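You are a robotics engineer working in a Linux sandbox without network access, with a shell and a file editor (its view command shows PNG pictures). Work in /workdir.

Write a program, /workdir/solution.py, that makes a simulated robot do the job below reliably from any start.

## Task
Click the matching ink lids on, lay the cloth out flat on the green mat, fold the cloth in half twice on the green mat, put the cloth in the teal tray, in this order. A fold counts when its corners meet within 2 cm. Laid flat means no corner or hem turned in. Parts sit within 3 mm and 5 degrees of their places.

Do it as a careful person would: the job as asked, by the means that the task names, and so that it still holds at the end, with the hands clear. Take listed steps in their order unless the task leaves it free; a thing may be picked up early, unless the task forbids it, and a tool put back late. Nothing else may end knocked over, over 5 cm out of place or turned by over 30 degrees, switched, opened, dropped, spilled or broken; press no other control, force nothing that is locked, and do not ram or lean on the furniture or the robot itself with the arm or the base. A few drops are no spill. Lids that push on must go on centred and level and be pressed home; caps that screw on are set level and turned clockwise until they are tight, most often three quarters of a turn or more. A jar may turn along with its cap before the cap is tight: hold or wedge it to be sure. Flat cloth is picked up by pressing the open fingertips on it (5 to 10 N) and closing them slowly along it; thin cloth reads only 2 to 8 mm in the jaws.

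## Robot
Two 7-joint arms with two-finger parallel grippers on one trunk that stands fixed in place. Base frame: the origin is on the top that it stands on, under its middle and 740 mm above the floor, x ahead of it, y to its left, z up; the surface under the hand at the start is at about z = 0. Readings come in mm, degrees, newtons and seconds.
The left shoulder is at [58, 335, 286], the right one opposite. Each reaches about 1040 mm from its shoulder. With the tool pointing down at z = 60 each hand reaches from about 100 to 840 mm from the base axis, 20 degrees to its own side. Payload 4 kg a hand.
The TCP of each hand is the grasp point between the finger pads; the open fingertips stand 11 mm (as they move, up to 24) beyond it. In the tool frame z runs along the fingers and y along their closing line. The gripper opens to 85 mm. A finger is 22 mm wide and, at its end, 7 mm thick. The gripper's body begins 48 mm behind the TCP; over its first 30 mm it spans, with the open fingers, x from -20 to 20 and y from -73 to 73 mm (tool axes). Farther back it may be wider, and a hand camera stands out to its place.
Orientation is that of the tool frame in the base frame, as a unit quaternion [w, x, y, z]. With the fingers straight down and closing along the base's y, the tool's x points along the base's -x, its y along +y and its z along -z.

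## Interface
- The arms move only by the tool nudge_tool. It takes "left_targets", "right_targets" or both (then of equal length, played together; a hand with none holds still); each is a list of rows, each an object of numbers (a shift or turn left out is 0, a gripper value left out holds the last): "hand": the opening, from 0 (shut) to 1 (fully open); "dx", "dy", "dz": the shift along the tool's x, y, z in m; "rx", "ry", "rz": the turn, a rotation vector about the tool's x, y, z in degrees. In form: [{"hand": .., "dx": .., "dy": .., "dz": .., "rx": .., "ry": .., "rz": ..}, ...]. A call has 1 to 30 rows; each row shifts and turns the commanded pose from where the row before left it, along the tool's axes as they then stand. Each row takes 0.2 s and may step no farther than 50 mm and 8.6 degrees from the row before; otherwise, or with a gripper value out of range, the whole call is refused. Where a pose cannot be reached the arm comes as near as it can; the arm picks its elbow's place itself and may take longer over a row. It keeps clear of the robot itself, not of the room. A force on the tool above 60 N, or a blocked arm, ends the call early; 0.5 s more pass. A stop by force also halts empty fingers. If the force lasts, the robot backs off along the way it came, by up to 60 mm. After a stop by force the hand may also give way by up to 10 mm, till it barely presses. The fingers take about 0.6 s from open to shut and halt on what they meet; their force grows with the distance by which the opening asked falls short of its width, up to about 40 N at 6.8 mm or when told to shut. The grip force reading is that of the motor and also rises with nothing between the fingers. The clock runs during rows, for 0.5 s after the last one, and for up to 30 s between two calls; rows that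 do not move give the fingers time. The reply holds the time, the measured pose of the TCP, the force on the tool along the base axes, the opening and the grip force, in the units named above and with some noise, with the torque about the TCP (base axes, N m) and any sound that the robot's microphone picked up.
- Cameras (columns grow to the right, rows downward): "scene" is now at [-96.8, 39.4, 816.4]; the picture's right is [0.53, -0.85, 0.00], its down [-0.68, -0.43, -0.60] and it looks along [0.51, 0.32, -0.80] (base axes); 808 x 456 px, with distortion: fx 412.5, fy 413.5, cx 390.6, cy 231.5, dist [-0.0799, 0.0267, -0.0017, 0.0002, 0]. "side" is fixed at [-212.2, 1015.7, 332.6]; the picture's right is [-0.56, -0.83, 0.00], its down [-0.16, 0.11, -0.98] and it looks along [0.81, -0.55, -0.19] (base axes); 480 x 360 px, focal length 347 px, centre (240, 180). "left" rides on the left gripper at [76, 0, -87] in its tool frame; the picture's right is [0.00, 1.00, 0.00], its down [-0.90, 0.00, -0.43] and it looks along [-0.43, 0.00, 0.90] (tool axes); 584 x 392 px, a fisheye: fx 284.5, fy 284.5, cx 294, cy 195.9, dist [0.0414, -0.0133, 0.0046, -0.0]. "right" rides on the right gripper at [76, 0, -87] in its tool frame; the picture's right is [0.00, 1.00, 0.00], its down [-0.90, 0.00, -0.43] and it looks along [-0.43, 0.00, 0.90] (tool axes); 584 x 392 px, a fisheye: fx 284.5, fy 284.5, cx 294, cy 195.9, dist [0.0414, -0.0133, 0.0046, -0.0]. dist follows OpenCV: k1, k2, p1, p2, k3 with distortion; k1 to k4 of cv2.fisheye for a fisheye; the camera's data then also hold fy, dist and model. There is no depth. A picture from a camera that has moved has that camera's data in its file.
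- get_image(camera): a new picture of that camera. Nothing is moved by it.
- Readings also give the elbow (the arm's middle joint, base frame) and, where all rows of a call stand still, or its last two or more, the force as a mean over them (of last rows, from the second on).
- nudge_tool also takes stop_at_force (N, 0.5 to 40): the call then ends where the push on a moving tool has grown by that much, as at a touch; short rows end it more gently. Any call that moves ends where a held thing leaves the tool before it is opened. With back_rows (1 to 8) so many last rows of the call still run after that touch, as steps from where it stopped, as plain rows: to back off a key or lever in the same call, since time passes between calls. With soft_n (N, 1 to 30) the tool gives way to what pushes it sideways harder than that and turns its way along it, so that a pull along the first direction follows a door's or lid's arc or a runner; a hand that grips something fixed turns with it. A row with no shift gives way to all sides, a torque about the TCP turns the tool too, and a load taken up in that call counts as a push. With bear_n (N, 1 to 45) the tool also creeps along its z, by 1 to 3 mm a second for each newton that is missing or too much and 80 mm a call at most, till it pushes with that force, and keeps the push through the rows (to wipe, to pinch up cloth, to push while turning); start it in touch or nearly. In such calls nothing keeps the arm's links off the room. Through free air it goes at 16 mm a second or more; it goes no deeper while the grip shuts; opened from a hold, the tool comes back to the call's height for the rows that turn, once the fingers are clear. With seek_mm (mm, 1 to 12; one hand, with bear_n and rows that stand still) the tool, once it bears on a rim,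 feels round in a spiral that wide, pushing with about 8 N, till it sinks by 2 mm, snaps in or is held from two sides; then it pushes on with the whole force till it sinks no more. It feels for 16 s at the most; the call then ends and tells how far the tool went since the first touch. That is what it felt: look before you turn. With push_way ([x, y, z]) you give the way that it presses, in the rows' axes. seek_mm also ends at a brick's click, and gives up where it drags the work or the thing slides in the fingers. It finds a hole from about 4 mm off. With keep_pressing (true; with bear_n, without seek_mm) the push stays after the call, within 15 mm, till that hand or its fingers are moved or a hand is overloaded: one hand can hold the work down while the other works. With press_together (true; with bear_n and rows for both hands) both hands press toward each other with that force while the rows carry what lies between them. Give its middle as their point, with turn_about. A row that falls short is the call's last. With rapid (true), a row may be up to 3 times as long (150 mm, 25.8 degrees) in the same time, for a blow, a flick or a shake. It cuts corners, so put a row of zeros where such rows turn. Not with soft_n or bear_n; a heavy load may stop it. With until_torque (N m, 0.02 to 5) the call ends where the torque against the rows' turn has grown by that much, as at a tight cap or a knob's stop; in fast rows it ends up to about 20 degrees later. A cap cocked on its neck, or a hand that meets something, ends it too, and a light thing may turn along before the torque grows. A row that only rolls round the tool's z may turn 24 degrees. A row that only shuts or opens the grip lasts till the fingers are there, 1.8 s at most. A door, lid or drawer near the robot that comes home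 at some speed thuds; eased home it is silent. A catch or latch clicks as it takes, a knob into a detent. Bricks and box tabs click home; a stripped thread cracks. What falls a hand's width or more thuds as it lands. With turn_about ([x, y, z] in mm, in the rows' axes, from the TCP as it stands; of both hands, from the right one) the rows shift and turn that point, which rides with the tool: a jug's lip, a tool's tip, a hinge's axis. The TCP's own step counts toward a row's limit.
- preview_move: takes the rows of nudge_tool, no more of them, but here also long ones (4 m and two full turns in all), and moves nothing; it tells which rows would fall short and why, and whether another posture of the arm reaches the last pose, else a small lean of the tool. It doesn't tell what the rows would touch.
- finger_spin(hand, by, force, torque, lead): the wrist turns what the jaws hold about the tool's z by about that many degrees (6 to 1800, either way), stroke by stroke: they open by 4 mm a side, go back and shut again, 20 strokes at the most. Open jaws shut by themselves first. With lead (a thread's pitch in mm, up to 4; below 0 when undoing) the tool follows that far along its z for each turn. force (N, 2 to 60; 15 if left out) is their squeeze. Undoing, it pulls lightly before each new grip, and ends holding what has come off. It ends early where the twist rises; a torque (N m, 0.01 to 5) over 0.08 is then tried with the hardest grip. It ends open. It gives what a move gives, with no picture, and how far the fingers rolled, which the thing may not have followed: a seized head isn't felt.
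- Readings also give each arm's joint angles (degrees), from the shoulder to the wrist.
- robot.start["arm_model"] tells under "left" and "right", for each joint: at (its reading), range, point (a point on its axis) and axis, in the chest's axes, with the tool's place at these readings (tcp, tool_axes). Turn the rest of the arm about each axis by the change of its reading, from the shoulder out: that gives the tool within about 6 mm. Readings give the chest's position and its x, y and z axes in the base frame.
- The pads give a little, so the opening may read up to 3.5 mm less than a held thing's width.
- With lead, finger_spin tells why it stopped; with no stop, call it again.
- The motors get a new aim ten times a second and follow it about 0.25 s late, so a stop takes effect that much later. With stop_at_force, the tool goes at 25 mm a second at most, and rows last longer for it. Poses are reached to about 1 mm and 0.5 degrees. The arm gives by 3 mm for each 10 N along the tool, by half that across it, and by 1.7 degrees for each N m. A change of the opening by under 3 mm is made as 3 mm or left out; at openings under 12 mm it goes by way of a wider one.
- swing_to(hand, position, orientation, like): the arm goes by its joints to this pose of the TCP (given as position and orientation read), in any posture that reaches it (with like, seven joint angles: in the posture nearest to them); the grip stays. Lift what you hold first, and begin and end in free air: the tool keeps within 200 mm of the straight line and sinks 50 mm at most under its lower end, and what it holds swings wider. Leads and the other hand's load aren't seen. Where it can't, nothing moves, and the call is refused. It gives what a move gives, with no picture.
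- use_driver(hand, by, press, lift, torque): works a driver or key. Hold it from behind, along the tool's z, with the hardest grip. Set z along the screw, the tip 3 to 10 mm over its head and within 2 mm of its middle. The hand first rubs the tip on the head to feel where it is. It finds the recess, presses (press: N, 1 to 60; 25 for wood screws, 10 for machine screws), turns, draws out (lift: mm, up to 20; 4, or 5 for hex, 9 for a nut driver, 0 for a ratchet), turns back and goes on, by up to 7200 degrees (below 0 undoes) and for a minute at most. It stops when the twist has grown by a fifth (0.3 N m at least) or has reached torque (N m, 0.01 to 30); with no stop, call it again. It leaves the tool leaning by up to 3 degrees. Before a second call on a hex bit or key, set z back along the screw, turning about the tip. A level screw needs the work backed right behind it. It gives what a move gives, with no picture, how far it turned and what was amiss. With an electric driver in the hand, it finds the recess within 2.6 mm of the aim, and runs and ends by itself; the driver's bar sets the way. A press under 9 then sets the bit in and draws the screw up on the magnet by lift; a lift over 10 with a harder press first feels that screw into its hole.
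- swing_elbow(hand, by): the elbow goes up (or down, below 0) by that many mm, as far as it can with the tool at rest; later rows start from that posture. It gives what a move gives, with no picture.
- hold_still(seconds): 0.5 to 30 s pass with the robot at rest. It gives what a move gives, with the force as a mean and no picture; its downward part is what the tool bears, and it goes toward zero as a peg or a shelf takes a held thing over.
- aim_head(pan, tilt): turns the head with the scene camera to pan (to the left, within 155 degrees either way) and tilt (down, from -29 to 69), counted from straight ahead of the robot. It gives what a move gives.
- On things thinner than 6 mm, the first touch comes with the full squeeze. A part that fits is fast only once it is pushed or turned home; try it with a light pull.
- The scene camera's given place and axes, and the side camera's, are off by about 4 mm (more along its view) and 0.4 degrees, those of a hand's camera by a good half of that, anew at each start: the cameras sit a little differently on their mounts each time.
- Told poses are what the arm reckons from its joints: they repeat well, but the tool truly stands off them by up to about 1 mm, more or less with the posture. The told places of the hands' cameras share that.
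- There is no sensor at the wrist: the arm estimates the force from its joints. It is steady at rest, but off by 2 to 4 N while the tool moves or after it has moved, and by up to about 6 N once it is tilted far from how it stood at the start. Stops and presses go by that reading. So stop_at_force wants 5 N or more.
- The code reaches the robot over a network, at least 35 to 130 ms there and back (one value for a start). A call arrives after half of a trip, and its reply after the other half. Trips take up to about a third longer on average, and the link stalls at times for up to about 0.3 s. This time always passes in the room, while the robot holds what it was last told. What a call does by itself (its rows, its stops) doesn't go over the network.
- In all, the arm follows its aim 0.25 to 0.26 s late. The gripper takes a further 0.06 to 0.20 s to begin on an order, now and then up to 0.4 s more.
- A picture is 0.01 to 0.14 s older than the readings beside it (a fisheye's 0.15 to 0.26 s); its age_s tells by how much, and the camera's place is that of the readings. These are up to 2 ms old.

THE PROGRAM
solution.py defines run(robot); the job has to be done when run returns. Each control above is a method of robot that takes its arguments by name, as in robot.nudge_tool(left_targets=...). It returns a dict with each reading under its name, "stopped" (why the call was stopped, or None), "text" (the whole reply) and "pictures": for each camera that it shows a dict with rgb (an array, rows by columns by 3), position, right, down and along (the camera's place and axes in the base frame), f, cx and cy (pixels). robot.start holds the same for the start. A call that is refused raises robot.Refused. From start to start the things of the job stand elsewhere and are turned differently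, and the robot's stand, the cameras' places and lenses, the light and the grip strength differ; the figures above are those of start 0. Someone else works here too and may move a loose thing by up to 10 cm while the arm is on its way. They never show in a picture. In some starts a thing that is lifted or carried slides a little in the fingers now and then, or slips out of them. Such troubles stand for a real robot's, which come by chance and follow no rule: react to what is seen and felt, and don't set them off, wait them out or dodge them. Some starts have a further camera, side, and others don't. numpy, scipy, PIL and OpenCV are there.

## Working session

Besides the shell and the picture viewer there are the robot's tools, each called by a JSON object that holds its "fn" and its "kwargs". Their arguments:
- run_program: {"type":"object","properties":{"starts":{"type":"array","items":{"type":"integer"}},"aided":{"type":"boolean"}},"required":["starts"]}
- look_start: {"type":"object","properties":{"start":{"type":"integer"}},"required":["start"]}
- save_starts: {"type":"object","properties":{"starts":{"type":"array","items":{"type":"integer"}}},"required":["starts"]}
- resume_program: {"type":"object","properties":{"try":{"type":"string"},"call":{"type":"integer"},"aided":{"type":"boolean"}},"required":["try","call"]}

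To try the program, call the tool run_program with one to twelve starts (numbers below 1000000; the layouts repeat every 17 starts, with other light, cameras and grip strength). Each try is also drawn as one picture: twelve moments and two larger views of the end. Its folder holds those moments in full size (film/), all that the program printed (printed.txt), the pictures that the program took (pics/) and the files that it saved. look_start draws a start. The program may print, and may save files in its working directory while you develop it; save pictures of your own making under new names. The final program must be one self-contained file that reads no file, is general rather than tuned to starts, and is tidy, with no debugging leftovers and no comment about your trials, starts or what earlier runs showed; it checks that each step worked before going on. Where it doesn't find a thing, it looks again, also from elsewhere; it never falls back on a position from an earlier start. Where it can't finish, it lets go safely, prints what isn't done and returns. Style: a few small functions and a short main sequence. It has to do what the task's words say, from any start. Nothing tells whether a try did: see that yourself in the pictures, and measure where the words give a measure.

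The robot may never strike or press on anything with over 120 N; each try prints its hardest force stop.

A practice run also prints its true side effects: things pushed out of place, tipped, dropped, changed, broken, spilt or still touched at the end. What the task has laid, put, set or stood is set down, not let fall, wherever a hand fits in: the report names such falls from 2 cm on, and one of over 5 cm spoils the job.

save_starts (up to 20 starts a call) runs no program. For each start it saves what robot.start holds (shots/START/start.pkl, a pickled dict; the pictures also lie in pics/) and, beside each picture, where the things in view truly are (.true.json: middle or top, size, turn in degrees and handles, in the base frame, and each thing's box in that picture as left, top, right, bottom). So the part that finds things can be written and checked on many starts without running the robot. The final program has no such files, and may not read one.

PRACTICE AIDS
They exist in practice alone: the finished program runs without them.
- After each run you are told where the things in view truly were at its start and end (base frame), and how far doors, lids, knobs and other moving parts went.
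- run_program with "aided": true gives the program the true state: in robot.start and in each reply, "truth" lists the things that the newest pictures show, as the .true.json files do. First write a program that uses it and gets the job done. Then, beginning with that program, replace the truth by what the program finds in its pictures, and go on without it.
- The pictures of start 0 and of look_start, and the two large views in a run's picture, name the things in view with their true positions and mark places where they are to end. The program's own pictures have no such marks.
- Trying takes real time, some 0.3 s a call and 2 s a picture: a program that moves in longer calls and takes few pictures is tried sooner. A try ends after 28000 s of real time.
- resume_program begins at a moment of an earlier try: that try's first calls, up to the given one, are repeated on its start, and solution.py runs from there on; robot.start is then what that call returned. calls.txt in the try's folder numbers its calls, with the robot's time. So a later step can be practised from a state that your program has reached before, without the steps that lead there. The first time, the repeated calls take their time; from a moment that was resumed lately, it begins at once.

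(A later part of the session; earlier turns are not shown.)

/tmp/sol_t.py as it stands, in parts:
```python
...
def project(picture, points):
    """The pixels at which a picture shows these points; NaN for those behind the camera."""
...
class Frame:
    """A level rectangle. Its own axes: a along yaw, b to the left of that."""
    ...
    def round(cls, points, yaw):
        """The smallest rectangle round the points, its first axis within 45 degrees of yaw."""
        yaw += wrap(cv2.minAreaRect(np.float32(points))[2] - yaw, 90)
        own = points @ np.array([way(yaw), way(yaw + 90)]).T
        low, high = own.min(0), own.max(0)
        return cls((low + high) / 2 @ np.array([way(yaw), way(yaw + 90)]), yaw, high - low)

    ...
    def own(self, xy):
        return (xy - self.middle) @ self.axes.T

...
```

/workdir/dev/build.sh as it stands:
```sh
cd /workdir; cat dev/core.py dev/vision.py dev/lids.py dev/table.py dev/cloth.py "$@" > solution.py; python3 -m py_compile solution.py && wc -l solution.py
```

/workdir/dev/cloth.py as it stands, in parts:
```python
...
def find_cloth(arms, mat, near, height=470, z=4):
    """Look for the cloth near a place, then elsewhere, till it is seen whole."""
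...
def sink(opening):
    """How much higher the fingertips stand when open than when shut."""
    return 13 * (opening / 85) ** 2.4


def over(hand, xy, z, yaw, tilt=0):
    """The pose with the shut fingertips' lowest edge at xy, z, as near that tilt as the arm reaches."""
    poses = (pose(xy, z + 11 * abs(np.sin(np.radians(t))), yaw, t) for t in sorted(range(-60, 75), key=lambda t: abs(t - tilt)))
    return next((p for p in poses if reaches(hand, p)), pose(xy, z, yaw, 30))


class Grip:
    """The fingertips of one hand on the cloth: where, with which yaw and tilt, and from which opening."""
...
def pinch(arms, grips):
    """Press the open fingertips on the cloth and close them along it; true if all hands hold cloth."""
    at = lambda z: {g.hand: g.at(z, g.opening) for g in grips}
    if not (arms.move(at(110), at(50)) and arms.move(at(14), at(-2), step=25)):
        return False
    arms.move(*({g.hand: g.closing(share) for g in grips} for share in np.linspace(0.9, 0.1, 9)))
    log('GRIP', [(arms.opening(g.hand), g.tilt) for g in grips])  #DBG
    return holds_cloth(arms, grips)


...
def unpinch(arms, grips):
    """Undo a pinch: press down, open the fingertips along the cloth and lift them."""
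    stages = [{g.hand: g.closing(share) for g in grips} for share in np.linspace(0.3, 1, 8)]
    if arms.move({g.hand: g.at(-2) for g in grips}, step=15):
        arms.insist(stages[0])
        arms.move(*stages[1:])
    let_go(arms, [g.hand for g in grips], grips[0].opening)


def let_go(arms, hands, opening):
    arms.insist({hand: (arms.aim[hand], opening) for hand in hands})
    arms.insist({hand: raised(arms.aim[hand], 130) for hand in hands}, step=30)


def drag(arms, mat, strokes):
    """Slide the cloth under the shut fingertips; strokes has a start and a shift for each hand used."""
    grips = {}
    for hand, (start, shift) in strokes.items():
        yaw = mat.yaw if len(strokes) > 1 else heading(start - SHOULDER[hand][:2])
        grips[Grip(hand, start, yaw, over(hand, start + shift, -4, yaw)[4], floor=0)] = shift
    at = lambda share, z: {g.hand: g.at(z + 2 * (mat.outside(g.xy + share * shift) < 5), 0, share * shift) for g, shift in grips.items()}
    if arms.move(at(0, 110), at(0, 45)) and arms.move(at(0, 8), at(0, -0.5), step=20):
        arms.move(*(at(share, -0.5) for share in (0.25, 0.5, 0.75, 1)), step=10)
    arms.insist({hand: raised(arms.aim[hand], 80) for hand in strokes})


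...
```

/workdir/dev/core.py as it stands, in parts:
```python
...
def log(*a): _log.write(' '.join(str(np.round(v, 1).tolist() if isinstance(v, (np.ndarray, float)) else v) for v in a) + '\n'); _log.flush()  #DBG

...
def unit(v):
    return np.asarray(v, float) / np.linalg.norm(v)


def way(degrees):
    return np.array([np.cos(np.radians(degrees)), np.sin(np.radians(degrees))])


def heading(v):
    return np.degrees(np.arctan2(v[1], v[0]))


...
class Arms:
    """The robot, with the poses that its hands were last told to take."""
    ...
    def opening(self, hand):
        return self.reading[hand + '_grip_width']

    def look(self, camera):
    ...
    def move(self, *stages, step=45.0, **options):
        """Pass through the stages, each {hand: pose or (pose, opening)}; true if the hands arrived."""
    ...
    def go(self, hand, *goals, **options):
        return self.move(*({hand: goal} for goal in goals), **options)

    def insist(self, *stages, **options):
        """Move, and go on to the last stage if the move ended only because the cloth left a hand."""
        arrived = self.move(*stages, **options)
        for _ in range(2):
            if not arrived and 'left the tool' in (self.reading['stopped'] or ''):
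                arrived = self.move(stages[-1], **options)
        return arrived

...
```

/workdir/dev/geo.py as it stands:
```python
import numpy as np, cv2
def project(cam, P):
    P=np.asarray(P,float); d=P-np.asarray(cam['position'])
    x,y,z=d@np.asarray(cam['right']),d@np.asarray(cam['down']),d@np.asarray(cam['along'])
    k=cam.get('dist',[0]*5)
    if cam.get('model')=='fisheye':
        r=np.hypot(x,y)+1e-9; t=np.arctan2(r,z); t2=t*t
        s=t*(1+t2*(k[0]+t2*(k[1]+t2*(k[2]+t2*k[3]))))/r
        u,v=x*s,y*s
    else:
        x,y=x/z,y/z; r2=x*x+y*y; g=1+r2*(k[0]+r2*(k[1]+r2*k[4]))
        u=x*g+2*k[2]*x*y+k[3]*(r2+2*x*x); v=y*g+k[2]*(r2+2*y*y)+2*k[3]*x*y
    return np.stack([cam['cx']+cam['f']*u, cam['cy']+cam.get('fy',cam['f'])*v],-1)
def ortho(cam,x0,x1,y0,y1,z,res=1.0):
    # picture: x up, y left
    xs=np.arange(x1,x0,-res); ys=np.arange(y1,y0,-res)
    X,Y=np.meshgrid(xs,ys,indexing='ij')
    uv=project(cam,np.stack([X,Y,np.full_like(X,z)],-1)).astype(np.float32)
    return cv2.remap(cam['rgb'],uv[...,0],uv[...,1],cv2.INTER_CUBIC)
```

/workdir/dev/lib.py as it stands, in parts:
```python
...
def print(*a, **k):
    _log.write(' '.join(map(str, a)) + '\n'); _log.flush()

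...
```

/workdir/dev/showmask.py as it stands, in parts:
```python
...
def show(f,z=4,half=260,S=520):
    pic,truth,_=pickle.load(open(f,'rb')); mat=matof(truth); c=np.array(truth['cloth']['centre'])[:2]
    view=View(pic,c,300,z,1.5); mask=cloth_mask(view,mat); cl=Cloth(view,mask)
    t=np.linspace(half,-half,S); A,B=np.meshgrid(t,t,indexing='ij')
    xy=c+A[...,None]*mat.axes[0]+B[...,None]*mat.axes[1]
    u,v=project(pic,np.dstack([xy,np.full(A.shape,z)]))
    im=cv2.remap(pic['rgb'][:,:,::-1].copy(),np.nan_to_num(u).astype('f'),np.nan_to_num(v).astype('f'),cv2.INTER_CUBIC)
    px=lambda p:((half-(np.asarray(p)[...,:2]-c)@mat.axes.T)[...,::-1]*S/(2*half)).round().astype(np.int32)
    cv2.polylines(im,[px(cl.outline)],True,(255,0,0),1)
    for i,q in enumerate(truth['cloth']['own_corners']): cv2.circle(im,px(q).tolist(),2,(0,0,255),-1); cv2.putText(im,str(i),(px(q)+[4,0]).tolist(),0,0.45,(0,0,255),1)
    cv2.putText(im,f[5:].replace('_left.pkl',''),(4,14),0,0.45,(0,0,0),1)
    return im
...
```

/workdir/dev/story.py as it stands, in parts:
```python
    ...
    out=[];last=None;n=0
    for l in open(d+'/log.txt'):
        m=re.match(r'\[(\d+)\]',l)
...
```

View /tmp/a.png

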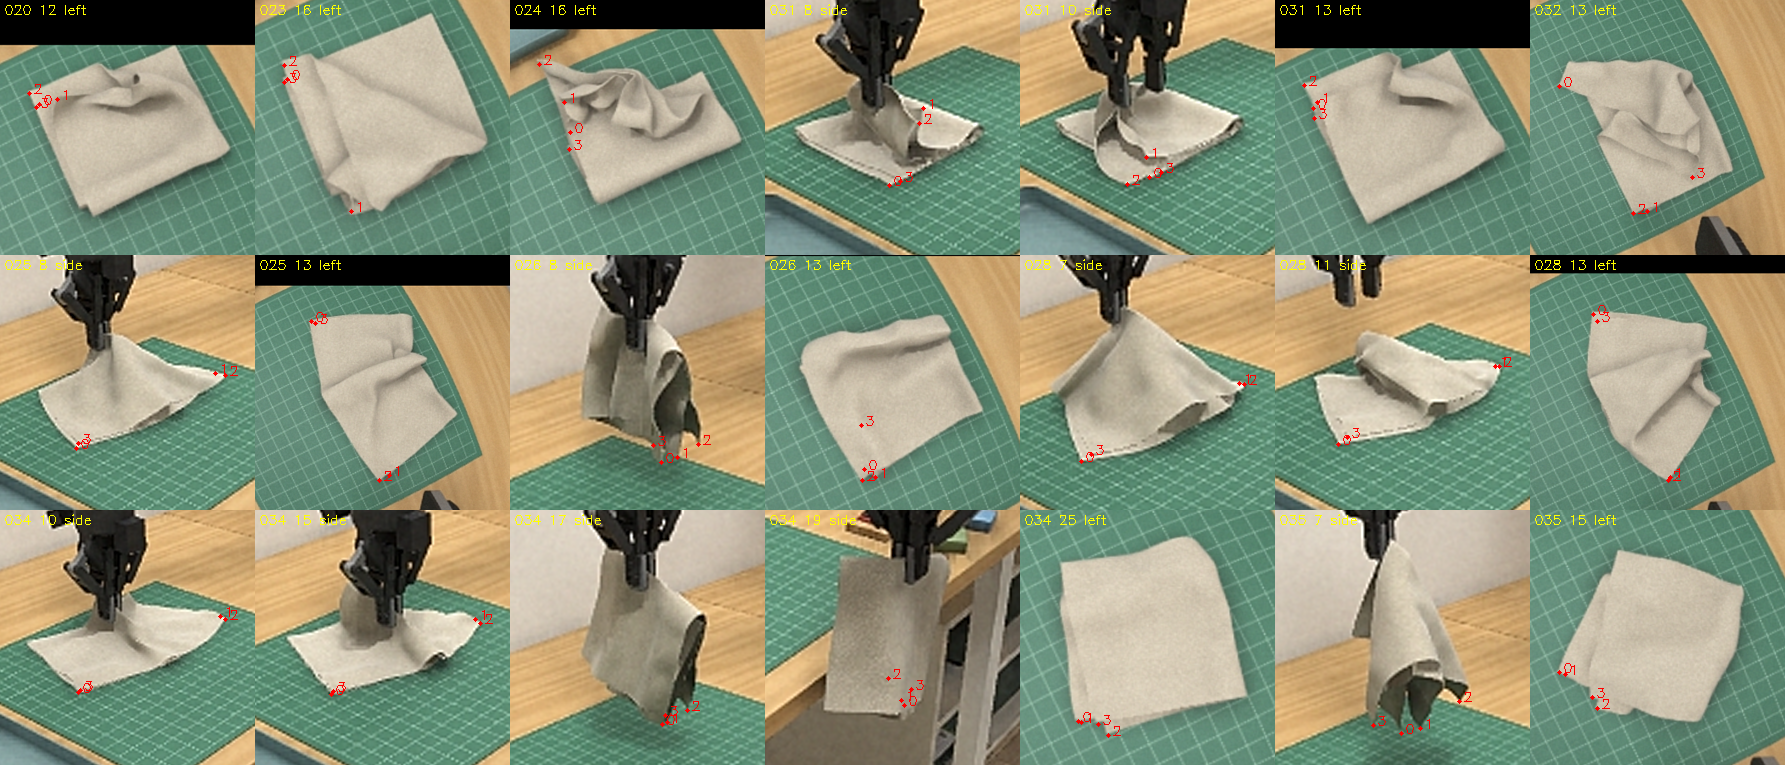

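```bash
cd /workdir; cat > dev/x0.py <<'E'


P = {}
def setup(robot):
    arms = Arms(robot)
    arms.look('scene')
    m = arms.truth['green mat']
    return arms, Frame(np.array(m.get('top', m.get('centre')))[:2], 45, (380, 360))

def tc(arms):
    return np.array(arms.truth['cloth']['own_corners'], float)

def peek(arms, mat, what):
    arms.look('side' if 'side' in arms.robot.start['pictures'] or SIDE else 'scene')
    k = tc(arms)
    log('PEEK', what, np.c_[mat.own(k[:, :2]), k[:, 2]].round().astype(int).tolist(), 'w', arms.opening(L))

def report(arms, mat, what):
    k = tc(arms)
    log('STAGE', what, np.c_[mat.own(k[:, :2]), k[:, 2]].round().astype(int).tolist())
SIDE = True
E
cat > dev/x1.py <<'E'

def lay_cone(arms, mat, grip, tilt):
    a, b = mat.own(grip.xy)
    arms.go(L, grip.at(60, 0, -10 * mat.axes[1]), step=15)
    peek(arms, mat, 'lift 60')
    arms.go(L, over(L, mat.at(a, b - 50), 140, grip.yaw, (grip.tilt + tilt) / 2), step=20)
    peek(arms, mat, 'lift 140')
    arms.go(L, over(L, mat.at(a, b - 60), 235, grip.yaw, tilt), step=20)
    peek(arms, mat, 'hang')
    at = lambda b, z, opening=0: (over(L, mat.at(0, b), z - sink(opening), mat.yaw, tilt), opening)
    arms.go(L, at(170, 225), step=30)
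    peek(arms, mat, 'turned')
    arms.go(L, at(150, 185), at(60, 140), step=20)
    peek(arms, mat, 'half')
    arms.go(L, at(-70, 35), at(-100, 12), step=20)
    peek(arms, mat, 'down')
    arms.insist({L: at(-100, 12, 30)})
    arms.go(L, at(-130, 14, 30), step=10)
    let_go(arms, [L], 30)


def run(robot):
    arms, mat = setup(robot)
    k = tc(arms)[:, :2]
    top, bottom = k[[2, 3]], k[[1, 0]]
    along = unit(bottom[1] - bottom[0]); out = way(heading(along) + 90)
    report(arms, mat, 'BEGIN')
    for t, b, end in zip(top, bottom, (1, -1)):
        drag(arms, mat, {L: (t - 45 * out + 50 * end * along, -((t - b) @ out + MARGIN) * out)})
    strip = find_cloth(arms, mat, mat.at(-10, -40), 400, 6)
    report(arms, mat, 'PUSHED')
    k = tc(arms)[:, :2]
    hem = (k[0] + k[1]) / 2
    grip = Grip(L, hem - (4 + 11) * out, heading(-out), 20, 50, 3)
    pinch(arms, [grip])
    lay_cone(arms, mat, grip, -10)
    find_cloth(arms, mat, mat.at(-10, 0), 330, 8)
    report(arms, mat, 'PACKET')
MARGIN = 10
E
python3 - <<'E'
s=open('/workdir/dev/cloth.py').read()
s=s.replace("""    if not (arms.move(at(110), at(50)) and arms.move(at(14), at(-2), step=25)):
        return False
""","""    if arms.halted(at(110), at(50)) or arms.halted(at(14), at(-2), step=25):
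        return False
""")
s=s.replace("""    if arms.move({g.hand: g.at(-2) for g in grips}, step=15):""","""    if not arms.halted({g.hand: g.at(-2) for g in grips}, step=15):""")
s=s.replace("""    if arms.move(at(0, 110), at(0, 45)) and arms.move(at(0, 8), at(0, -0.5), step=20):""","""    if not (arms.halted(at(0, 110), at(0, 45)) or arms.halted(at(0, 8), at(0, -0.5), step=20)):""")
open('/workdir/dev/cloth.py','w').write(s)
s=open('/workdir/dev/core.py').read()
s=s.replace('''    def insist(self''','''    def halted(self, *stages, **options):
        """Move; true if something stopped the move."""
        self.move(*stages, **options)
        return bool(self.reading['stopped'])

    def insist(self''')
open('/workdir/dev/core.py','w').write(s)
E
bash dev/build.sh dev/x0.py dev/x1.py; ls runs/038_start15/ | grep side | head -2; ls runs/038_start8 | grep side
```

```text
1058 solution.py
look075_side.pkl
look069_side.pkl
```

{"fn": "resume_program", "kwargs": {"try": "038_start8", "call": 55, "aided": true}}

```text
start 8: the program ran to its end; ended at 175 s after 34 calls; force stops 0; side effects: none; picture: runs/039_start8/film.png
truly, at the start (base frame, mm): ink pad block middle [417.0, 302.0, 13.0], turned -133.0 degrees; red ink pad lid middle [298.0, 323.0, 8.0], turned 101.0 degrees; green ink pad lid middle [417.0, 412.0, 8.0], turned 107.0 degrees; blue ink pad lid middle [339.0, 392.0, 8.0], turned -154.0 degrees; cloth middle [592.0, 162.0, 18.0], its own corners [[632.0, 98.0, 1.0], [537.0, 74.0, 1.0], [471.0, 209.0, 1.0], [685.0, 295.0, 20.0]], 32% lying open; green mat top [677.0, 500.0, 2.0], turned -135.0 degrees; cloth tray top [893.0, 745.0, 4.0], turned -135.0 degrees
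truly, at the end (base frame, mm): ink pad block middle [417.0, 302.0, 13.0], turned -133.0 degrees; red ink pad lid middle [298.0, 323.0, 8.0], turned 101.0 degrees; green ink pad lid middle [417.0, 412.0, 8.0], turned 107.0 degrees; blue ink pad lid middle [339.0, 392.0, 8.0], turned -154.0 degrees; cloth middle [670.0, 512.0, 13.0], its own corners [[740.0, 617.0, 3.0], [551.0, 464.0, 3.0], [636.0, 466.0, 7.0], [634.0, 464.0, 21.0]], 32% lying open; green mat top [677.0, 500.0, 2.0], turned -135.0 degrees; cloth tray top [893.0, 745.0, 4.0], turned -135.0 degrees
```

```bash
cd /workdir; cat > dev/seq.py <<'E'
# python3 dev/seq.py SIZE run_dir... : all looks of resumed runs, cropped round the cloth; prints the PEEK/STAGE/GRIP lines
import pickle,cv2,numpy as np,sys,glob,re
sys.path.insert(0,'/workdir/dev'); from geo import project
from top import top
S=int(sys.argv[1]); rows=[]
def crop(f):
    pic,truth,_=pickle.load(open(f,'rb')); c=truth['cloth']
    if f.endswith('left.pkl'): return cv2.resize(top(f,170,340/S),(S,S))
    uv=project(pic,np.array(c['own_corners']+[c['centre']],float)); m=uv[-1]
    rr=max(np.abs(uv-m).max()*1.3,55); s=S/(2*rr)
    im=cv2.warpAffine(pic['rgb'][:,:,::-1],np.array([[s,0,S/2-s*m[0]],[0,s,S/2-s*m[1]]]),(S,S),flags=cv2.INTER_CUBIC)
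    for i,q in enumerate(uv[:4]):
        pt=tuple(((q-m)*s+S/2).astype(int).tolist()); cv2.circle(im,pt,2,(0,0,255),-1); cv2.putText(im,str(i),(pt[0]+4,pt[1]),0,0.45,(0,0,255),1)
    cv2.putText(im,f[5:8]+' '+f.split('look')[1][:-4],(4,14),0,0.45,(0,255,255),1); return im
n=1800//S
for r in sys.argv[2:]:
    d=glob.glob(f'runs/{r}*')[0]
    for l in open(d+'/log.txt'):
        if re.match('PEEK|STAGE|GRIP|FAILED|NOTE',l): print(l.rstrip().replace('np.float64',''))
        elif 'stopped in' in l or 'leant' in l: print(l[:8],l[l.index("['") if "['" in l else l.index('["'):][:170])
    ims=[crop(f) for f in sorted(glob.glob(d+'/look*')) if not f.endswith('001_scene.pkl')]
    ims+=[ims[0]*0]*(-len(ims)%n); rows+=[np.hstack(ims[i:i+n]) for i in range(0,len(ims),n)]
cv2.imwrite('/tmp/a.png',np.vstack(rows))
E
python3 dev/seq.py 300 039
```

```text
STAGE BEGIN [[135, 28, 3], [-143, 23, 3], [-144, 42, 7], [132, 33, 3]]
STAGE PUSHED [[133, 28, 3], [-141, 18, 3], [-144, 20, 12], [129, 21, 5]]
GRIP [(2.3, (20.0))]
PEEK lift 60 [[127, 32, 3], [-134, 25, 3], [-90, 50, 4], [87, 37, 3]] w 2.3
PEEK lift 140 [[127, 32, 3], [-133, 24, 3], [-12, 11, 28], [-1, -4, 23]] w 2.3
PEEK hang [[129, -4, 4], [-129, -27, 3], [-5, 9, 127], [4, -7, 120]] w 2.3
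PEEK turned [[127, 40, 3], [-113, 61, 3], [-62, 173, 123], [-45, 184, 112]] w 2.3
PEEK half [[127, 39, 3], [-115, 63, 3], [-58, 95, 43], [-47, 111, 38]] w 2.3
PEEK down [[127, 38, 3], [-115, 64, 3], [-59, -1, 14], [-56, 1, 20]] w 2.3
STAGE PACKET [[127, 38, 3], [-115, 64, 3], [-53, 5, 7], [-56, 5, 21]]
```

View /tmp/a.png

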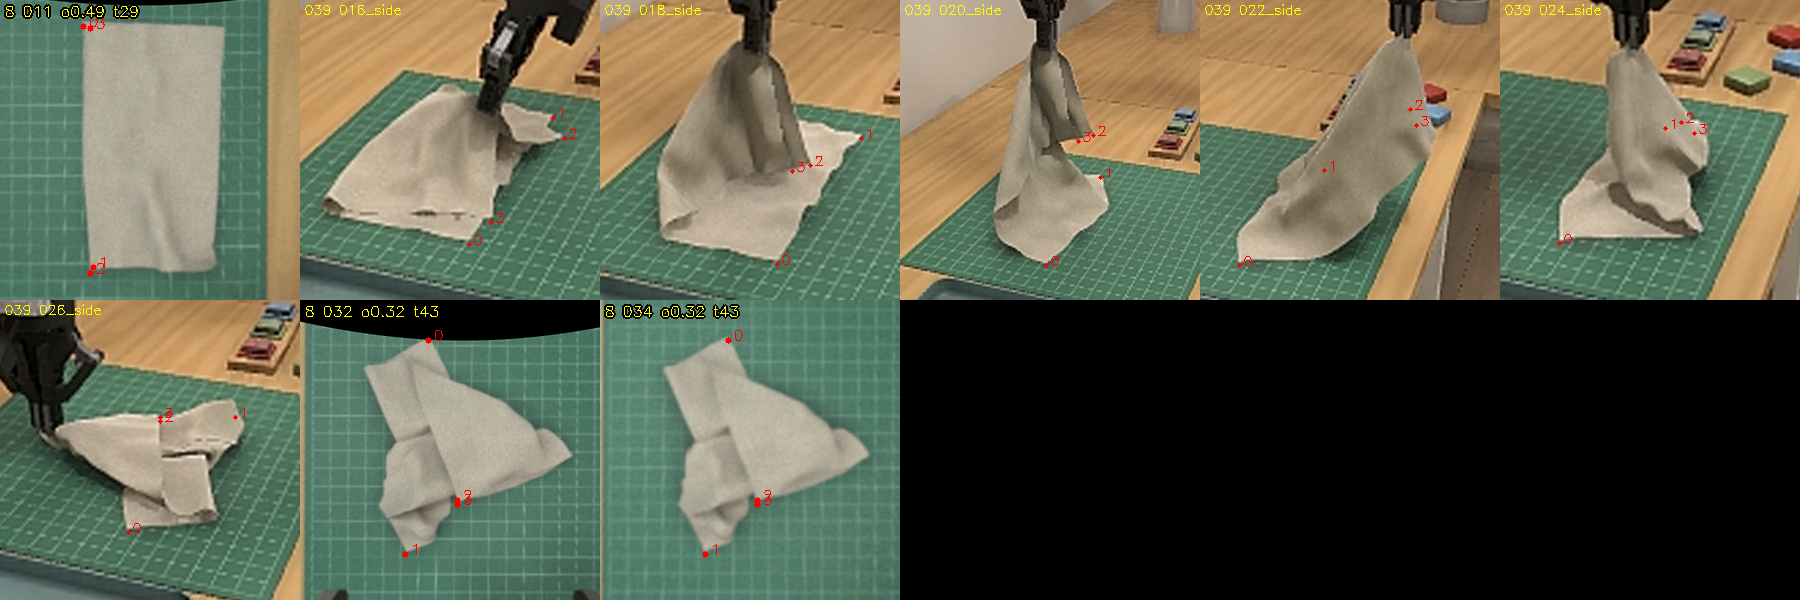

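```bash
cd /workdir; ls; ls dev; wc -l dev/*.py; cat dev/build.sh
```

```text
__pycache__
dev
pics
runs
shots
solution.py
start0
build.sh
cloth.py
cloth_037.py
colstat.py
core.py
crop.py
e1.py
e2.py
e3.py
e4.py
e5.py
e6.py
e7.py
e8.py
e8b.py
e9.py
fake.py
geo.py
grid.py
hand.py
last.sh
lastlooks.sh
lib.py
lids.py
load.py
m1.py
padgeo.py
seq.py
sheet.py
showmask.py
story.py
table.py
tlid.py
tmask.py
top.py
trim.py
ttable.py
vision.py
x0.py
x1.py
zoom.py
   376 dev/cloth.py
   273 dev/cloth_037.py
    28 dev/colstat.py
   205 dev/core.py
    17 dev/crop.py
    19 dev/e1.py
    41 dev/e2.py
    34 dev/e3.py
    43 dev/e4.py
    13 dev/e5.py
    35 dev/e6.py
    37 dev/e7.py
    36 dev/e8.py
    36 dev/e8b.py
    26 dev/e9.py
    31 dev/fake.py
    19 dev/geo.py
    24 dev/grid.py
   141 dev/hand.py
   135 dev/lib.py
   233 dev/lids.py
     4 dev/load.py
    25 dev/m1.py
    22 dev/padgeo.py
    23 dev/seq.py
    19 dev/sheet.py
    22 dev/showmask.py
    20 dev/story.py
    97 dev/table.py
    30 dev/tlid.py
    12 dev/tmask.py
    33 dev/top.py
    11 dev/trim.py
    29 dev/ttable.py
    87 dev/vision.py
    21 dev/x0.py
    39 dev/x1.py
    19 dev/zoom.py
  2315 total
cd /workdir; cat dev/core.py dev/vision.py dev/lids.py dev/table.py dev/cloth.py "$@" > solution.py; python3 -m py_compile solution.py && wc -l solution.py
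```

```bash
cd /workdir; cat dev/core.py dev/vision.py dev/table.py
```

```text
import pickle  #DBG
import time  #DBG
from itertools import combinations, product

import cv2
import numpy as np
from scipy import ndimage, optimize
from scipy.spatial.transform import Rotation

_log = open('log.txt', 'w')  #DBG
def log(*a): _log.write(' '.join(str(np.round(v, 1).tolist() if isinstance(v, (np.ndarray, float)) else v) for v in a) + '\n'); _log.flush()  #DBG

L, R = 'left', 'right'
SHOULDER = {L: np.array([58., 335., 286.]), R: np.array([58., -335., 286.])}
WRIST_BACK = 310            # from the TCP to the wrist, mm
UPPER_ARM, FOREARM = 420, 314
REACH = (256, 720)          # usable distance of the wrist from the shoulder, mm
FINGERTIP = 24              # how far the shut fingertips stand beyond the TCP, mm


class Trouble(Exception):
    """A step did not go as it should."""


# ---------------------------------------------------------------- geometry

def unit(v):
    return np.asarray(v, float) / np.linalg.norm(v)


def way(degrees):
    return np.array([np.cos(np.radians(degrees)), np.sin(np.radians(degrees))])


def heading(v):
    return np.degrees(np.arctan2(v[1], v[0]))


def wrap(angle, period=360):
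    return (angle + period / 2) % period - period / 2


def gap(a, b):
    return np.linalg.norm(np.subtract(a, b), axis=-1)


def attitude(yaw, tilt, roll=0.0):
    """Fingers down with the camera on the side yaw; tilt leans the fingertips to that side."""
    return Rotation.from_euler('ZYX', [yaw, -tilt, 180 + roll], degrees=True)


def pose(xy, z, yaw, tilt=0.0, beyond=FINGERTIP):
    """The pose (x, y, z, yaw, tilt, roll) whose point so far beyond the TCP lies at xy, z."""
    tcp = np.array([*xy, z]) - attitude(yaw, tilt).apply([0, 0, beyond])
    return np.array([*tcp, yaw, tilt, 0.0])


def wrist(hand, p):
    """Where the wrist is in pose p, seen from the shoulder."""
    return p[:3] - attitude(*p[3:]).apply([0, 0, WRIST_BACK]) - SHOULDER[hand]


def elbow_circle(w):
    """The middle of the circle on which the elbow lies for a wrist at w, and the way to its top."""
    along = (w @ w + UPPER_ARM ** 2 - FOREARM ** 2) / (2 * w @ w) * w
    return along, unit([0, 0, 1] - w[2] * w / (w @ w)) * np.sqrt(max(UPPER_ARM ** 2 - along @ along, 1))


def reaches(hand, p):
    """Whether the arm can take pose p with its elbow up and its wrist not bent too far."""
    w = wrist(hand, p)
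    bend = unit(w - sum(elbow_circle(w))) @ attitude(*p[3:]).apply([0, 0, 1])
    return REACH[0] <= np.linalg.norm(w) <= REACH[1] and abs(wrap(p[3] - heading(w))) < 135 and bend > -0.2


def unwound(hand, p):
    """The same pose, its yaw counted so that the last joint stays within its range."""
    outward = heading(wrist(hand, p))
    return np.array([*p[:3], outward + wrap(p[3] - outward), *p[4:]])


def kept_in_reach(hand, p):
    """Pose p, shifted level towards or away from the shoulder if the arm can't get there."""
    w = wrist(hand, p)
    span = np.clip(np.linalg.norm(w), REACH[0] - 2, REACH[1] + 6)
    level = unit(w[:2]) * np.sqrt(max(span ** 2 - w[2] ** 2, 1))
    return p + np.r_[level - w[:2], 0, 0, 0, 0]


def row(a, b, opening):
    """The row of nudge_tool that leads from pose a to pose b."""
    back = attitude(*a[3:]).inv()
    values = [*back.apply((b - a)[:3]) / 1000, *(back * attitude(*b[3:])).as_rotvec(degrees=True)]
    step = dict(zip(('dx', 'dy', 'dz', 'rx', 'ry', 'rz'), map(float, values)))
    return step if opening is None else {**step, 'hand': float(opening) / 85}


# ---------------------------------------------------------------- the arms

class Arms:
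    """The robot, with the poses that its hands were last told to take."""

    def __init__(self, robot):
        self.robot = robot
        self.reading = robot.start
        self.aim = {hand: self.pose(hand) for hand in SHOULDER}
        self.heard = ''
        self.n = 0  #DBG
        self.truth = {t['name']: t for t in robot.start.get('truth', [])}  #DBG
        self.rng = np.random.default_rng(int(abs(robot.start['left_position'][0] * 1000 + robot.start['right_position'][2] * 10 + robot.start['left_position'][1] * 77)))  #DBG

    def pose(self, hand):
        w, x, y, z = self.reading[hand + '_orientation']
        yaw, pitch, roll = Rotation.from_quat([x, y, z, w]).as_euler('ZYX', degrees=True)
        return unwound(hand, np.array([*self.reading[hand + '_position'], yaw, -pitch, wrap(roll - 180)]))

    def tip(self, hand):
        p = self.pose(hand)
        return p[:3] + attitude(*p[3:]).apply([0, 0, FINGERTIP])

    def opening(self, hand):
        return self.reading[hand + '_grip_width']

    def look(self, camera):
        reply = self.robot.get_image(camera=camera)  #DBG
        self.n += 1  #DBG
        self.truth.update({t['name']: t for t in reply.get('truth', [])})  #DBG
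        c = self.truth.get('cloth', {})  #DBG
        log(f'[{self.n}] picture {camera}', c.get('own_corners'), c.get('lies_open'), c.get('top_z'))  #DBG
        pickle.dump((reply['pictures'][camera], self.truth, {k: v for k, v in self.reading.items() if k not in ('pictures', 'truth', 'arm_model')}), open(f'look{self.n:03d}_{camera}.pkl', 'wb'))  #DBG
        return reply['pictures'][camera]  #DBG
        return self.robot.get_image(camera=camera)['pictures'][camera]

    def nudge(self, rows, **options):
        self.reading = self.robot.nudge_tool(**{hand + '_targets': rows[hand] for hand in rows}, **options)
        self.heard += ''.join(line for line in self.reading['text'].splitlines() if line.startswith('heard'))
        self.n += 1  #DBG
        r = self.reading  #DBG
        log(f"[{self.n}] t={r['time_s']}", *[f"{h[0]} n={len(rows[h])} p={np.round(self.pose(h), 1).tolist()} F={r[h + '_force']} w={r[h + '_grip_width']} gf={r[h + '_finger_force']}" for h in rows], [l[:170] for l in r['text'].split('\n') if not l.startswith(('left_', 'right_', 'left joints', 'right joints', 'time_s', 'chest', 'head'))] or '')  #DBG

    def move(self, *stages, step=45.0, **options):
        """Pass through the stages, each {hand: pose or (pose, opening)}; true if the hands arrived."""
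        rows = {hand: [] for hand in stages[0]}
        for stage in stages:
            goals = {hand: goal if isinstance(goal, tuple) else (goal, None) for hand, goal in stage.items()}
            for poses in self._path({hand: unwound(hand, p) for hand, (p, _) in goals.items()}, step):
                for hand, p in poses.items():
                    rows[hand].append(row(self.aim[hand], p, goals[hand][1]))
                    self.aim[hand] = p
        for first in range(0, len(rows[hand]), 30):
            self.nudge({hand: rows[hand][first:first + 30] for hand in rows}, **options)
            if self.reading['stopped']:
                break
        astray = [hand for hand in rows if self.reading['stopped'] or self._astray(hand)]
        for hand in astray:
            log('   resync', hand, self.pose(hand) - self.aim[hand])  #DBG
            self.aim[hand] = self.pose(hand)
        return not astray

    def go(self, hand, *goals, **options):
        return self.move(*({hand: goal} for goal in goals), **options)

    def halted(self, *stages, **options):
        """Move; true if something stopped the move."""
        self.move(*stages, **options)
        return bool(self.reading['stopped'])

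    def insist(self, *stages, **options):
        """Move, and go on to the last stage if the move ended only because the cloth left a hand."""
        arrived = self.move(*stages, **options)
        for _ in range(2):
            if not arrived and 'left the tool' in (self.reading['stopped'] or ''):
                arrived = self.move(stages[-1], **options)
        return arrived

    def ease(self, hand):
        """Take the push off a hand that bears on something, leaving it where it is."""
        push = max(self.reading[hand + '_force'][2] - 3, 0)
        self.aim[hand] = self.pose(hand) - [0, 0, 0.3 * push, 0, 0, 0]
        self.go(hand, self.pose(hand))
        self.aim[hand] = self.pose(hand)

    def raise_elbows(self):
        """Bring back up an elbow that has swung out sideways, where it could meet the room."""
        for hand in SHOULDER:
            middle, top = elbow_circle(wrist(hand, self.pose(hand)))
            elbow = self.reading[hand + '_elbow'] - SHOULDER[hand] - middle
            if unit(elbow) @ unit(top) < 0.9:
                self.reading = self.robot.swing_elbow(hand=hand, by=float(max(top[2] - elbow[2], 10)))
                self.n += 1  #DBG
                log(f'[{self.n}] ELBOW', hand, elbow, top, self.reading[hand + '_elbow'] - SHOULDER[hand] - middle, self.reading[hand + '_joint angles'], self.reading['text'][-300:].replace('\n', ' '))  #DBG

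    def _astray(self, hand):
        give = 3 + 0.5 * np.linalg.norm(self.reading[hand + '_force'])
        return np.abs(self.pose(hand) - self.aim[hand]).max() > give

    def _path(self, goals, step):
        """Evenly spaced poses from the present aims to the goals, none too far from the one before."""
        for count in range(1, 400):
            path = [{hand: kept_in_reach(hand, self.aim[hand] + (goal - self.aim[hand]) * t)
                     for hand, goal in goals.items()} for t in np.linspace(0, 1, count + 1)[1:]]
            moves = np.diff([[self.aim[hand] for hand in goals]] + [list(p.values()) for p in path], axis=0)
            if np.linalg.norm(moves[..., :3], axis=-1).max() <= step and np.linalg.norm(moves[..., 3:], axis=-1).max() <= 8:
                return path
        raise Trouble('no way to that pose')


# ---------------------------------------------------------------- seeing

HUES = {'red': (-28, 28, 0.28), 'green': (-143, -100, 0.12), 'blue': (115, 185, 0.12),
        'mat': (-178, -143, 0.2), 'wood': (-100, -32, 0.17)}   # from, to, least saturation


def project(picture, points):
    """The pixels at which a picture shows these points; NaN for those behind the camera."""
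    rays = np.asarray(points, float) - picture['position']
    x, y, z = (rays @ np.asarray(picture[axis]) for axis in ('right', 'down', 'along'))
    k = list(picture.get('dist', [0] * 5))
    z = np.where(z > 1, z, np.nan)
    if picture.get('model') == 'fisheye':
        r = np.hypot(x, y) + 1e-9
        t = np.arctan2(r, z)
        scale = t * np.polyval([*k[3::-1], 1], t * t) / r
        u, v = x * scale, y * scale
    else:
        x, y = x / z, y / z
        r2 = np.where(x * x + y * y < 3, x * x + y * y, np.nan)
        scale = np.polyval([k[4], k[1], k[0], 1], r2)
        u = x * scale + 2 * k[2] * x * y + k[3] * (r2 + 2 * x * x)
        v = y * scale + 2 * k[3] * x * y + k[2] * (r2 + 2 * y * y)
    return picture['cx'] + picture['f'] * u, picture['cy'] + picture.get('fy', picture['f']) * v


class View:
    """A picture redrawn as a map of the level plane at height z, round a centre."""

    def __init__(self, picture, centre, half, z, grain=1.0):
        self.eye, self.z, self.grain = np.asarray(picture['position'], float), z, grain
        self.origin = np.asarray(centre[:2], float) - half
        ticks = np.arange(0, 2 * half, grain)
        self.xy = self.origin + np.dstack(np.meshgrid(ticks, ticks))
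        u, v = project(picture, np.dstack([self.xy, np.full(self.xy.shape[:2], z)]))
        u, v = (np.nan_to_num(c, nan=-9).astype(np.float32) for c in (u, v))
        rgb = cv2.GaussianBlur(picture['rgb'].astype(np.float32), (0, 0), 0.6)
        self.rgb = cv2.remap(rgb, u, v, cv2.INTER_LINEAR)
        self.seen = (u > 1) & (v > 1) & (u < rgb.shape[1] - 2) & (v < rgb.shape[0] - 2)
        if picture.get('model') == 'fisheye':
            du, dv = (u - picture['cx']) / picture['f'], (v - picture['cy']) / picture['f']
            self.seen &= (np.hypot(du, dv) < 1.03) & ((dv < 0.11) | ((abs(du) < 0.28) & (dv < 0.5)))
        r, self.light, b = np.moveaxis(np.log(self.rgb + 4), 2, 0)
        self.redness, self.blueness = r - self.light, b - self.light

    def coloured(self, name):
        low, high, least = HUES[name]
        hue = np.degrees(np.arctan2(self.blueness, self.redness))
        return (self.seen & ((hue - low) % 360 < high - low) & (self.rgb.max(2) > 25)
                & (np.hypot(self.redness, self.blueness) > least))

    def disc(self, diameter):
        return cv2.getStructuringElement(cv2.MORPH_ELLIPSE, (int(diameter / self.grain) | 1,) * 2)

    def tidied(self, mask, bridge, least):
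        """The mask without gaps under bridge mm and without parts thinner than least mm."""
        mask = cv2.morphologyEx(mask.astype(np.uint8), cv2.MORPH_CLOSE, self.disc(bridge))
        return cv2.morphologyEx(mask, cv2.MORPH_OPEN, self.disc(least)) > 0

    def blobs(self, mask, smallest, largest):
        """The connected parts of a mask whose area in square mm is in the range, large ones first."""
        labels, count = ndimage.label(mask)
        areas = np.bincount(labels.ravel(), minlength=count + 1) * self.grain ** 2
        return [labels == i for i in np.argsort(-areas) if i and smallest <= areas[i] <= largest]

    def at(self, mask, xy):
        """The values of a map at these places."""
        col, line = np.moveaxis((np.asarray(xy) - self.origin) / self.grain, -1, 0)
        return ndimage.map_coordinates(mask.astype(np.float32), [np.atleast_1d(line), np.atleast_1d(col)], order=1)

    def drawn(self, xy, z):
        """Where the map shows a point that is at height z."""
        return self.eye[:2] + (xy - self.eye[:2]) * (self.eye[2] - self.z) / (self.eye[2] - z)

    def inside(self, points):
        """How far each place of the map lies within the hull of the points, in mm."""
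        hull = cv2.convexHull(np.float32(points))[:, 0]
        sides = np.roll(hull, -1, 0) - hull
        inward = sides[:, ::-1] * [-1, 1] / (np.linalg.norm(sides, axis=1, keepdims=True) + 1e-9)
        return (self.xy @ inward.T - (hull * inward).sum(1)).min(2)


def rectangle(centre, yaw, length, width):
    return np.array([centre + a * length / 2 * way(yaw) + b * width / 2 * way(yaw + 90)
                     for a, b in ((1, 1), (-1, 1), (-1, -1), (1, -1))])


# ---------------------------------------------------------------- mat, tray and cloth in pictures

class Frame:
    """A level rectangle. Its own axes: a along yaw, b to the left of that."""

    def __init__(self, middle, yaw, size):
        self.middle, self.yaw, self.size = np.asarray(middle, float), yaw, np.asarray(size, float)
        self.axes = np.array([way(yaw), way(yaw + 90)])

    @classmethod
    def round(cls, points, yaw):
        """The smallest rectangle round the points, its first axis within 45 degrees of yaw."""
        yaw += wrap(cv2.minAreaRect(np.float32(points))[2] - yaw, 90)
        own = points @ np.array([way(yaw), way(yaw + 90)]).T
        low, high = own.min(0), own.max(0)
        return cls((low + high) / 2 @ np.array([way(yaw), way(yaw + 90)]), yaw, high - low)

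    def at(self, a, b):
        return self.middle + np.array([a, b]) @ self.axes

    def own(self, xy):
        return (xy - self.middle) @ self.axes.T

    def outside(self, xy):
        """How far points lie outside the rectangle; below 0 within it."""
        return (np.abs(self.own(xy)) - self.size / 2).max(-1)


def green_thing(picture, near, z, sides):
    """The green or teal rectangle with sides in that range whose top is at height z, or None."""
    view = View(picture, near, 450, z, 2.0)
    green = view.seen & (view.redness < -0.1) & (view.blueness > 1.3 * view.redness)
    for least in (21, 3):
        for part in view.blobs(view.tidied(green, 5, least), 3e3, 2e5):
            frame = Frame.round(view.xy[part], heading(view.xy[part].mean(0)))
            if sides[0] < frame.size.min() and frame.size.max() < sides[1]:
                log('   green', frame.middle, frame.yaw, frame.size)  #DBG
                return frame


def cloth_mask(view, mat):
    """The largest pale patch on the table that has neither the wood's colour nor the mat's."""
    a, b = np.moveaxis(mat.own(view.xy), 2, 0)
    table = view.seen & (b < mat.size[1] / 2 + 20) & (b > -400) & (a < 440)
    chroma = np.dstack([view.redness, view.blueness])
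    wood = np.median(chroma[table & view.coloured('wood')], 0)
    green = table & (view.redness < -0.15)
    green = np.median(chroma[green], 0) if green.sum() > 500 else wood - (0.6, -0.2)
    pale = table & (view.blueness > 0.6 * wood[1]) & (view.redness > 0.4 * green[0]) & (view.redness < wood[0] + 0.1)
    core = view.blobs(view.tidied(pale & (view.blueness < 0.15), 1, 25), 3000, 2e5)
    if not core:
        return None
    off = gap(chroma, np.median(chroma[core[0]], 0))
    mask = table & (off < np.minimum(0.6 * gap(chroma, wood), gap(chroma, green))) & (off < 0.3)
    labels, _ = ndimage.label(ndimage.binary_fill_holes(view.tidied(view.tidied(mask, 1, 5), 5, 9)))
    mask = labels == np.bincount(labels[core[0] & (labels > 0)], minlength=2).argmax()
    beyond = mat.outside(view.xy)
    return mask & (beyond < -4) if (mask & (beyond > 0)).sum() * view.grain ** 2 < 600 else mask


class Cloth:
    """The outline of the cloth as seen from above."""

    def __init__(self, view, mask):
        self.view, self.mask = view, mask
        line = max(cv2.findContours(mask.astype(np.uint8), cv2.RETR_EXTERNAL, cv2.CHAIN_APPROX_NONE)[0], key=len)[:, 0]
        self.outline = view.xy[line[:, 1], line[:, 0]]
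        self.middle, self.area = view.xy[mask].mean(0), mask.sum() * view.grain ** 2
        self.whole = not (ndimage.binary_dilation(mask, iterations=3) & ~ndimage.binary_erosion(view.seen)).any()

    def within(self, tip, depth):
        """The place on the cloth so far in from a tip of its outline."""
        near = self.view.xy[self.mask & (gap(self.view.xy, tip) < 45)]
        return tip + depth * unit(near.mean(0) - tip)

    def squareness(self, tip):
        """How well the outline at a tip matches a square corner, from 0 to 1."""
        inward = heading(self.within(tip, 1) - tip)
        rays = self.view.xy - (tip - 3 * way(inward))
        near = np.linalg.norm(rays, axis=2) < 70
        wedge = (rays @ way(inward - 45) > 0) & (rays @ way(inward + 45) > 0)
        return (near & wedge & self.mask).sum() / (near & (wedge | self.mask)).sum()

    def corners(self):
        """The four points of the outline that span most, counterclockwise."""
        hull = cv2.approxPolyDP(cv2.convexHull(np.float32(self.outline)), 2, True)[:, 0]
        return np.array(max(combinations(hull, 4), key=lambda four: cv2.contourArea(np.array(four))), float)

    def horns(self):
        """The two tips on either side of the deepest bay of the outline."""
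        ends = np.sort(cv2.convexHull(np.float32(self.outline), returnPoints=False)[:, 0])
        stretches = [self.outline.take(range(i, j + 1), 0, mode='wrap') for i, j in zip(ends, [*ends[1:], ends[0] + len(self.outline)])]
        depth = lambda s: np.abs((s - s[0]) @ way(heading(s[-1] - s[0]) + 90)).max()
        bay = max(stretches, key=lambda s: depth(s) + min(gap(s[0], s[-1]) - 130, 0))
        return bay[[0, -1]]
```

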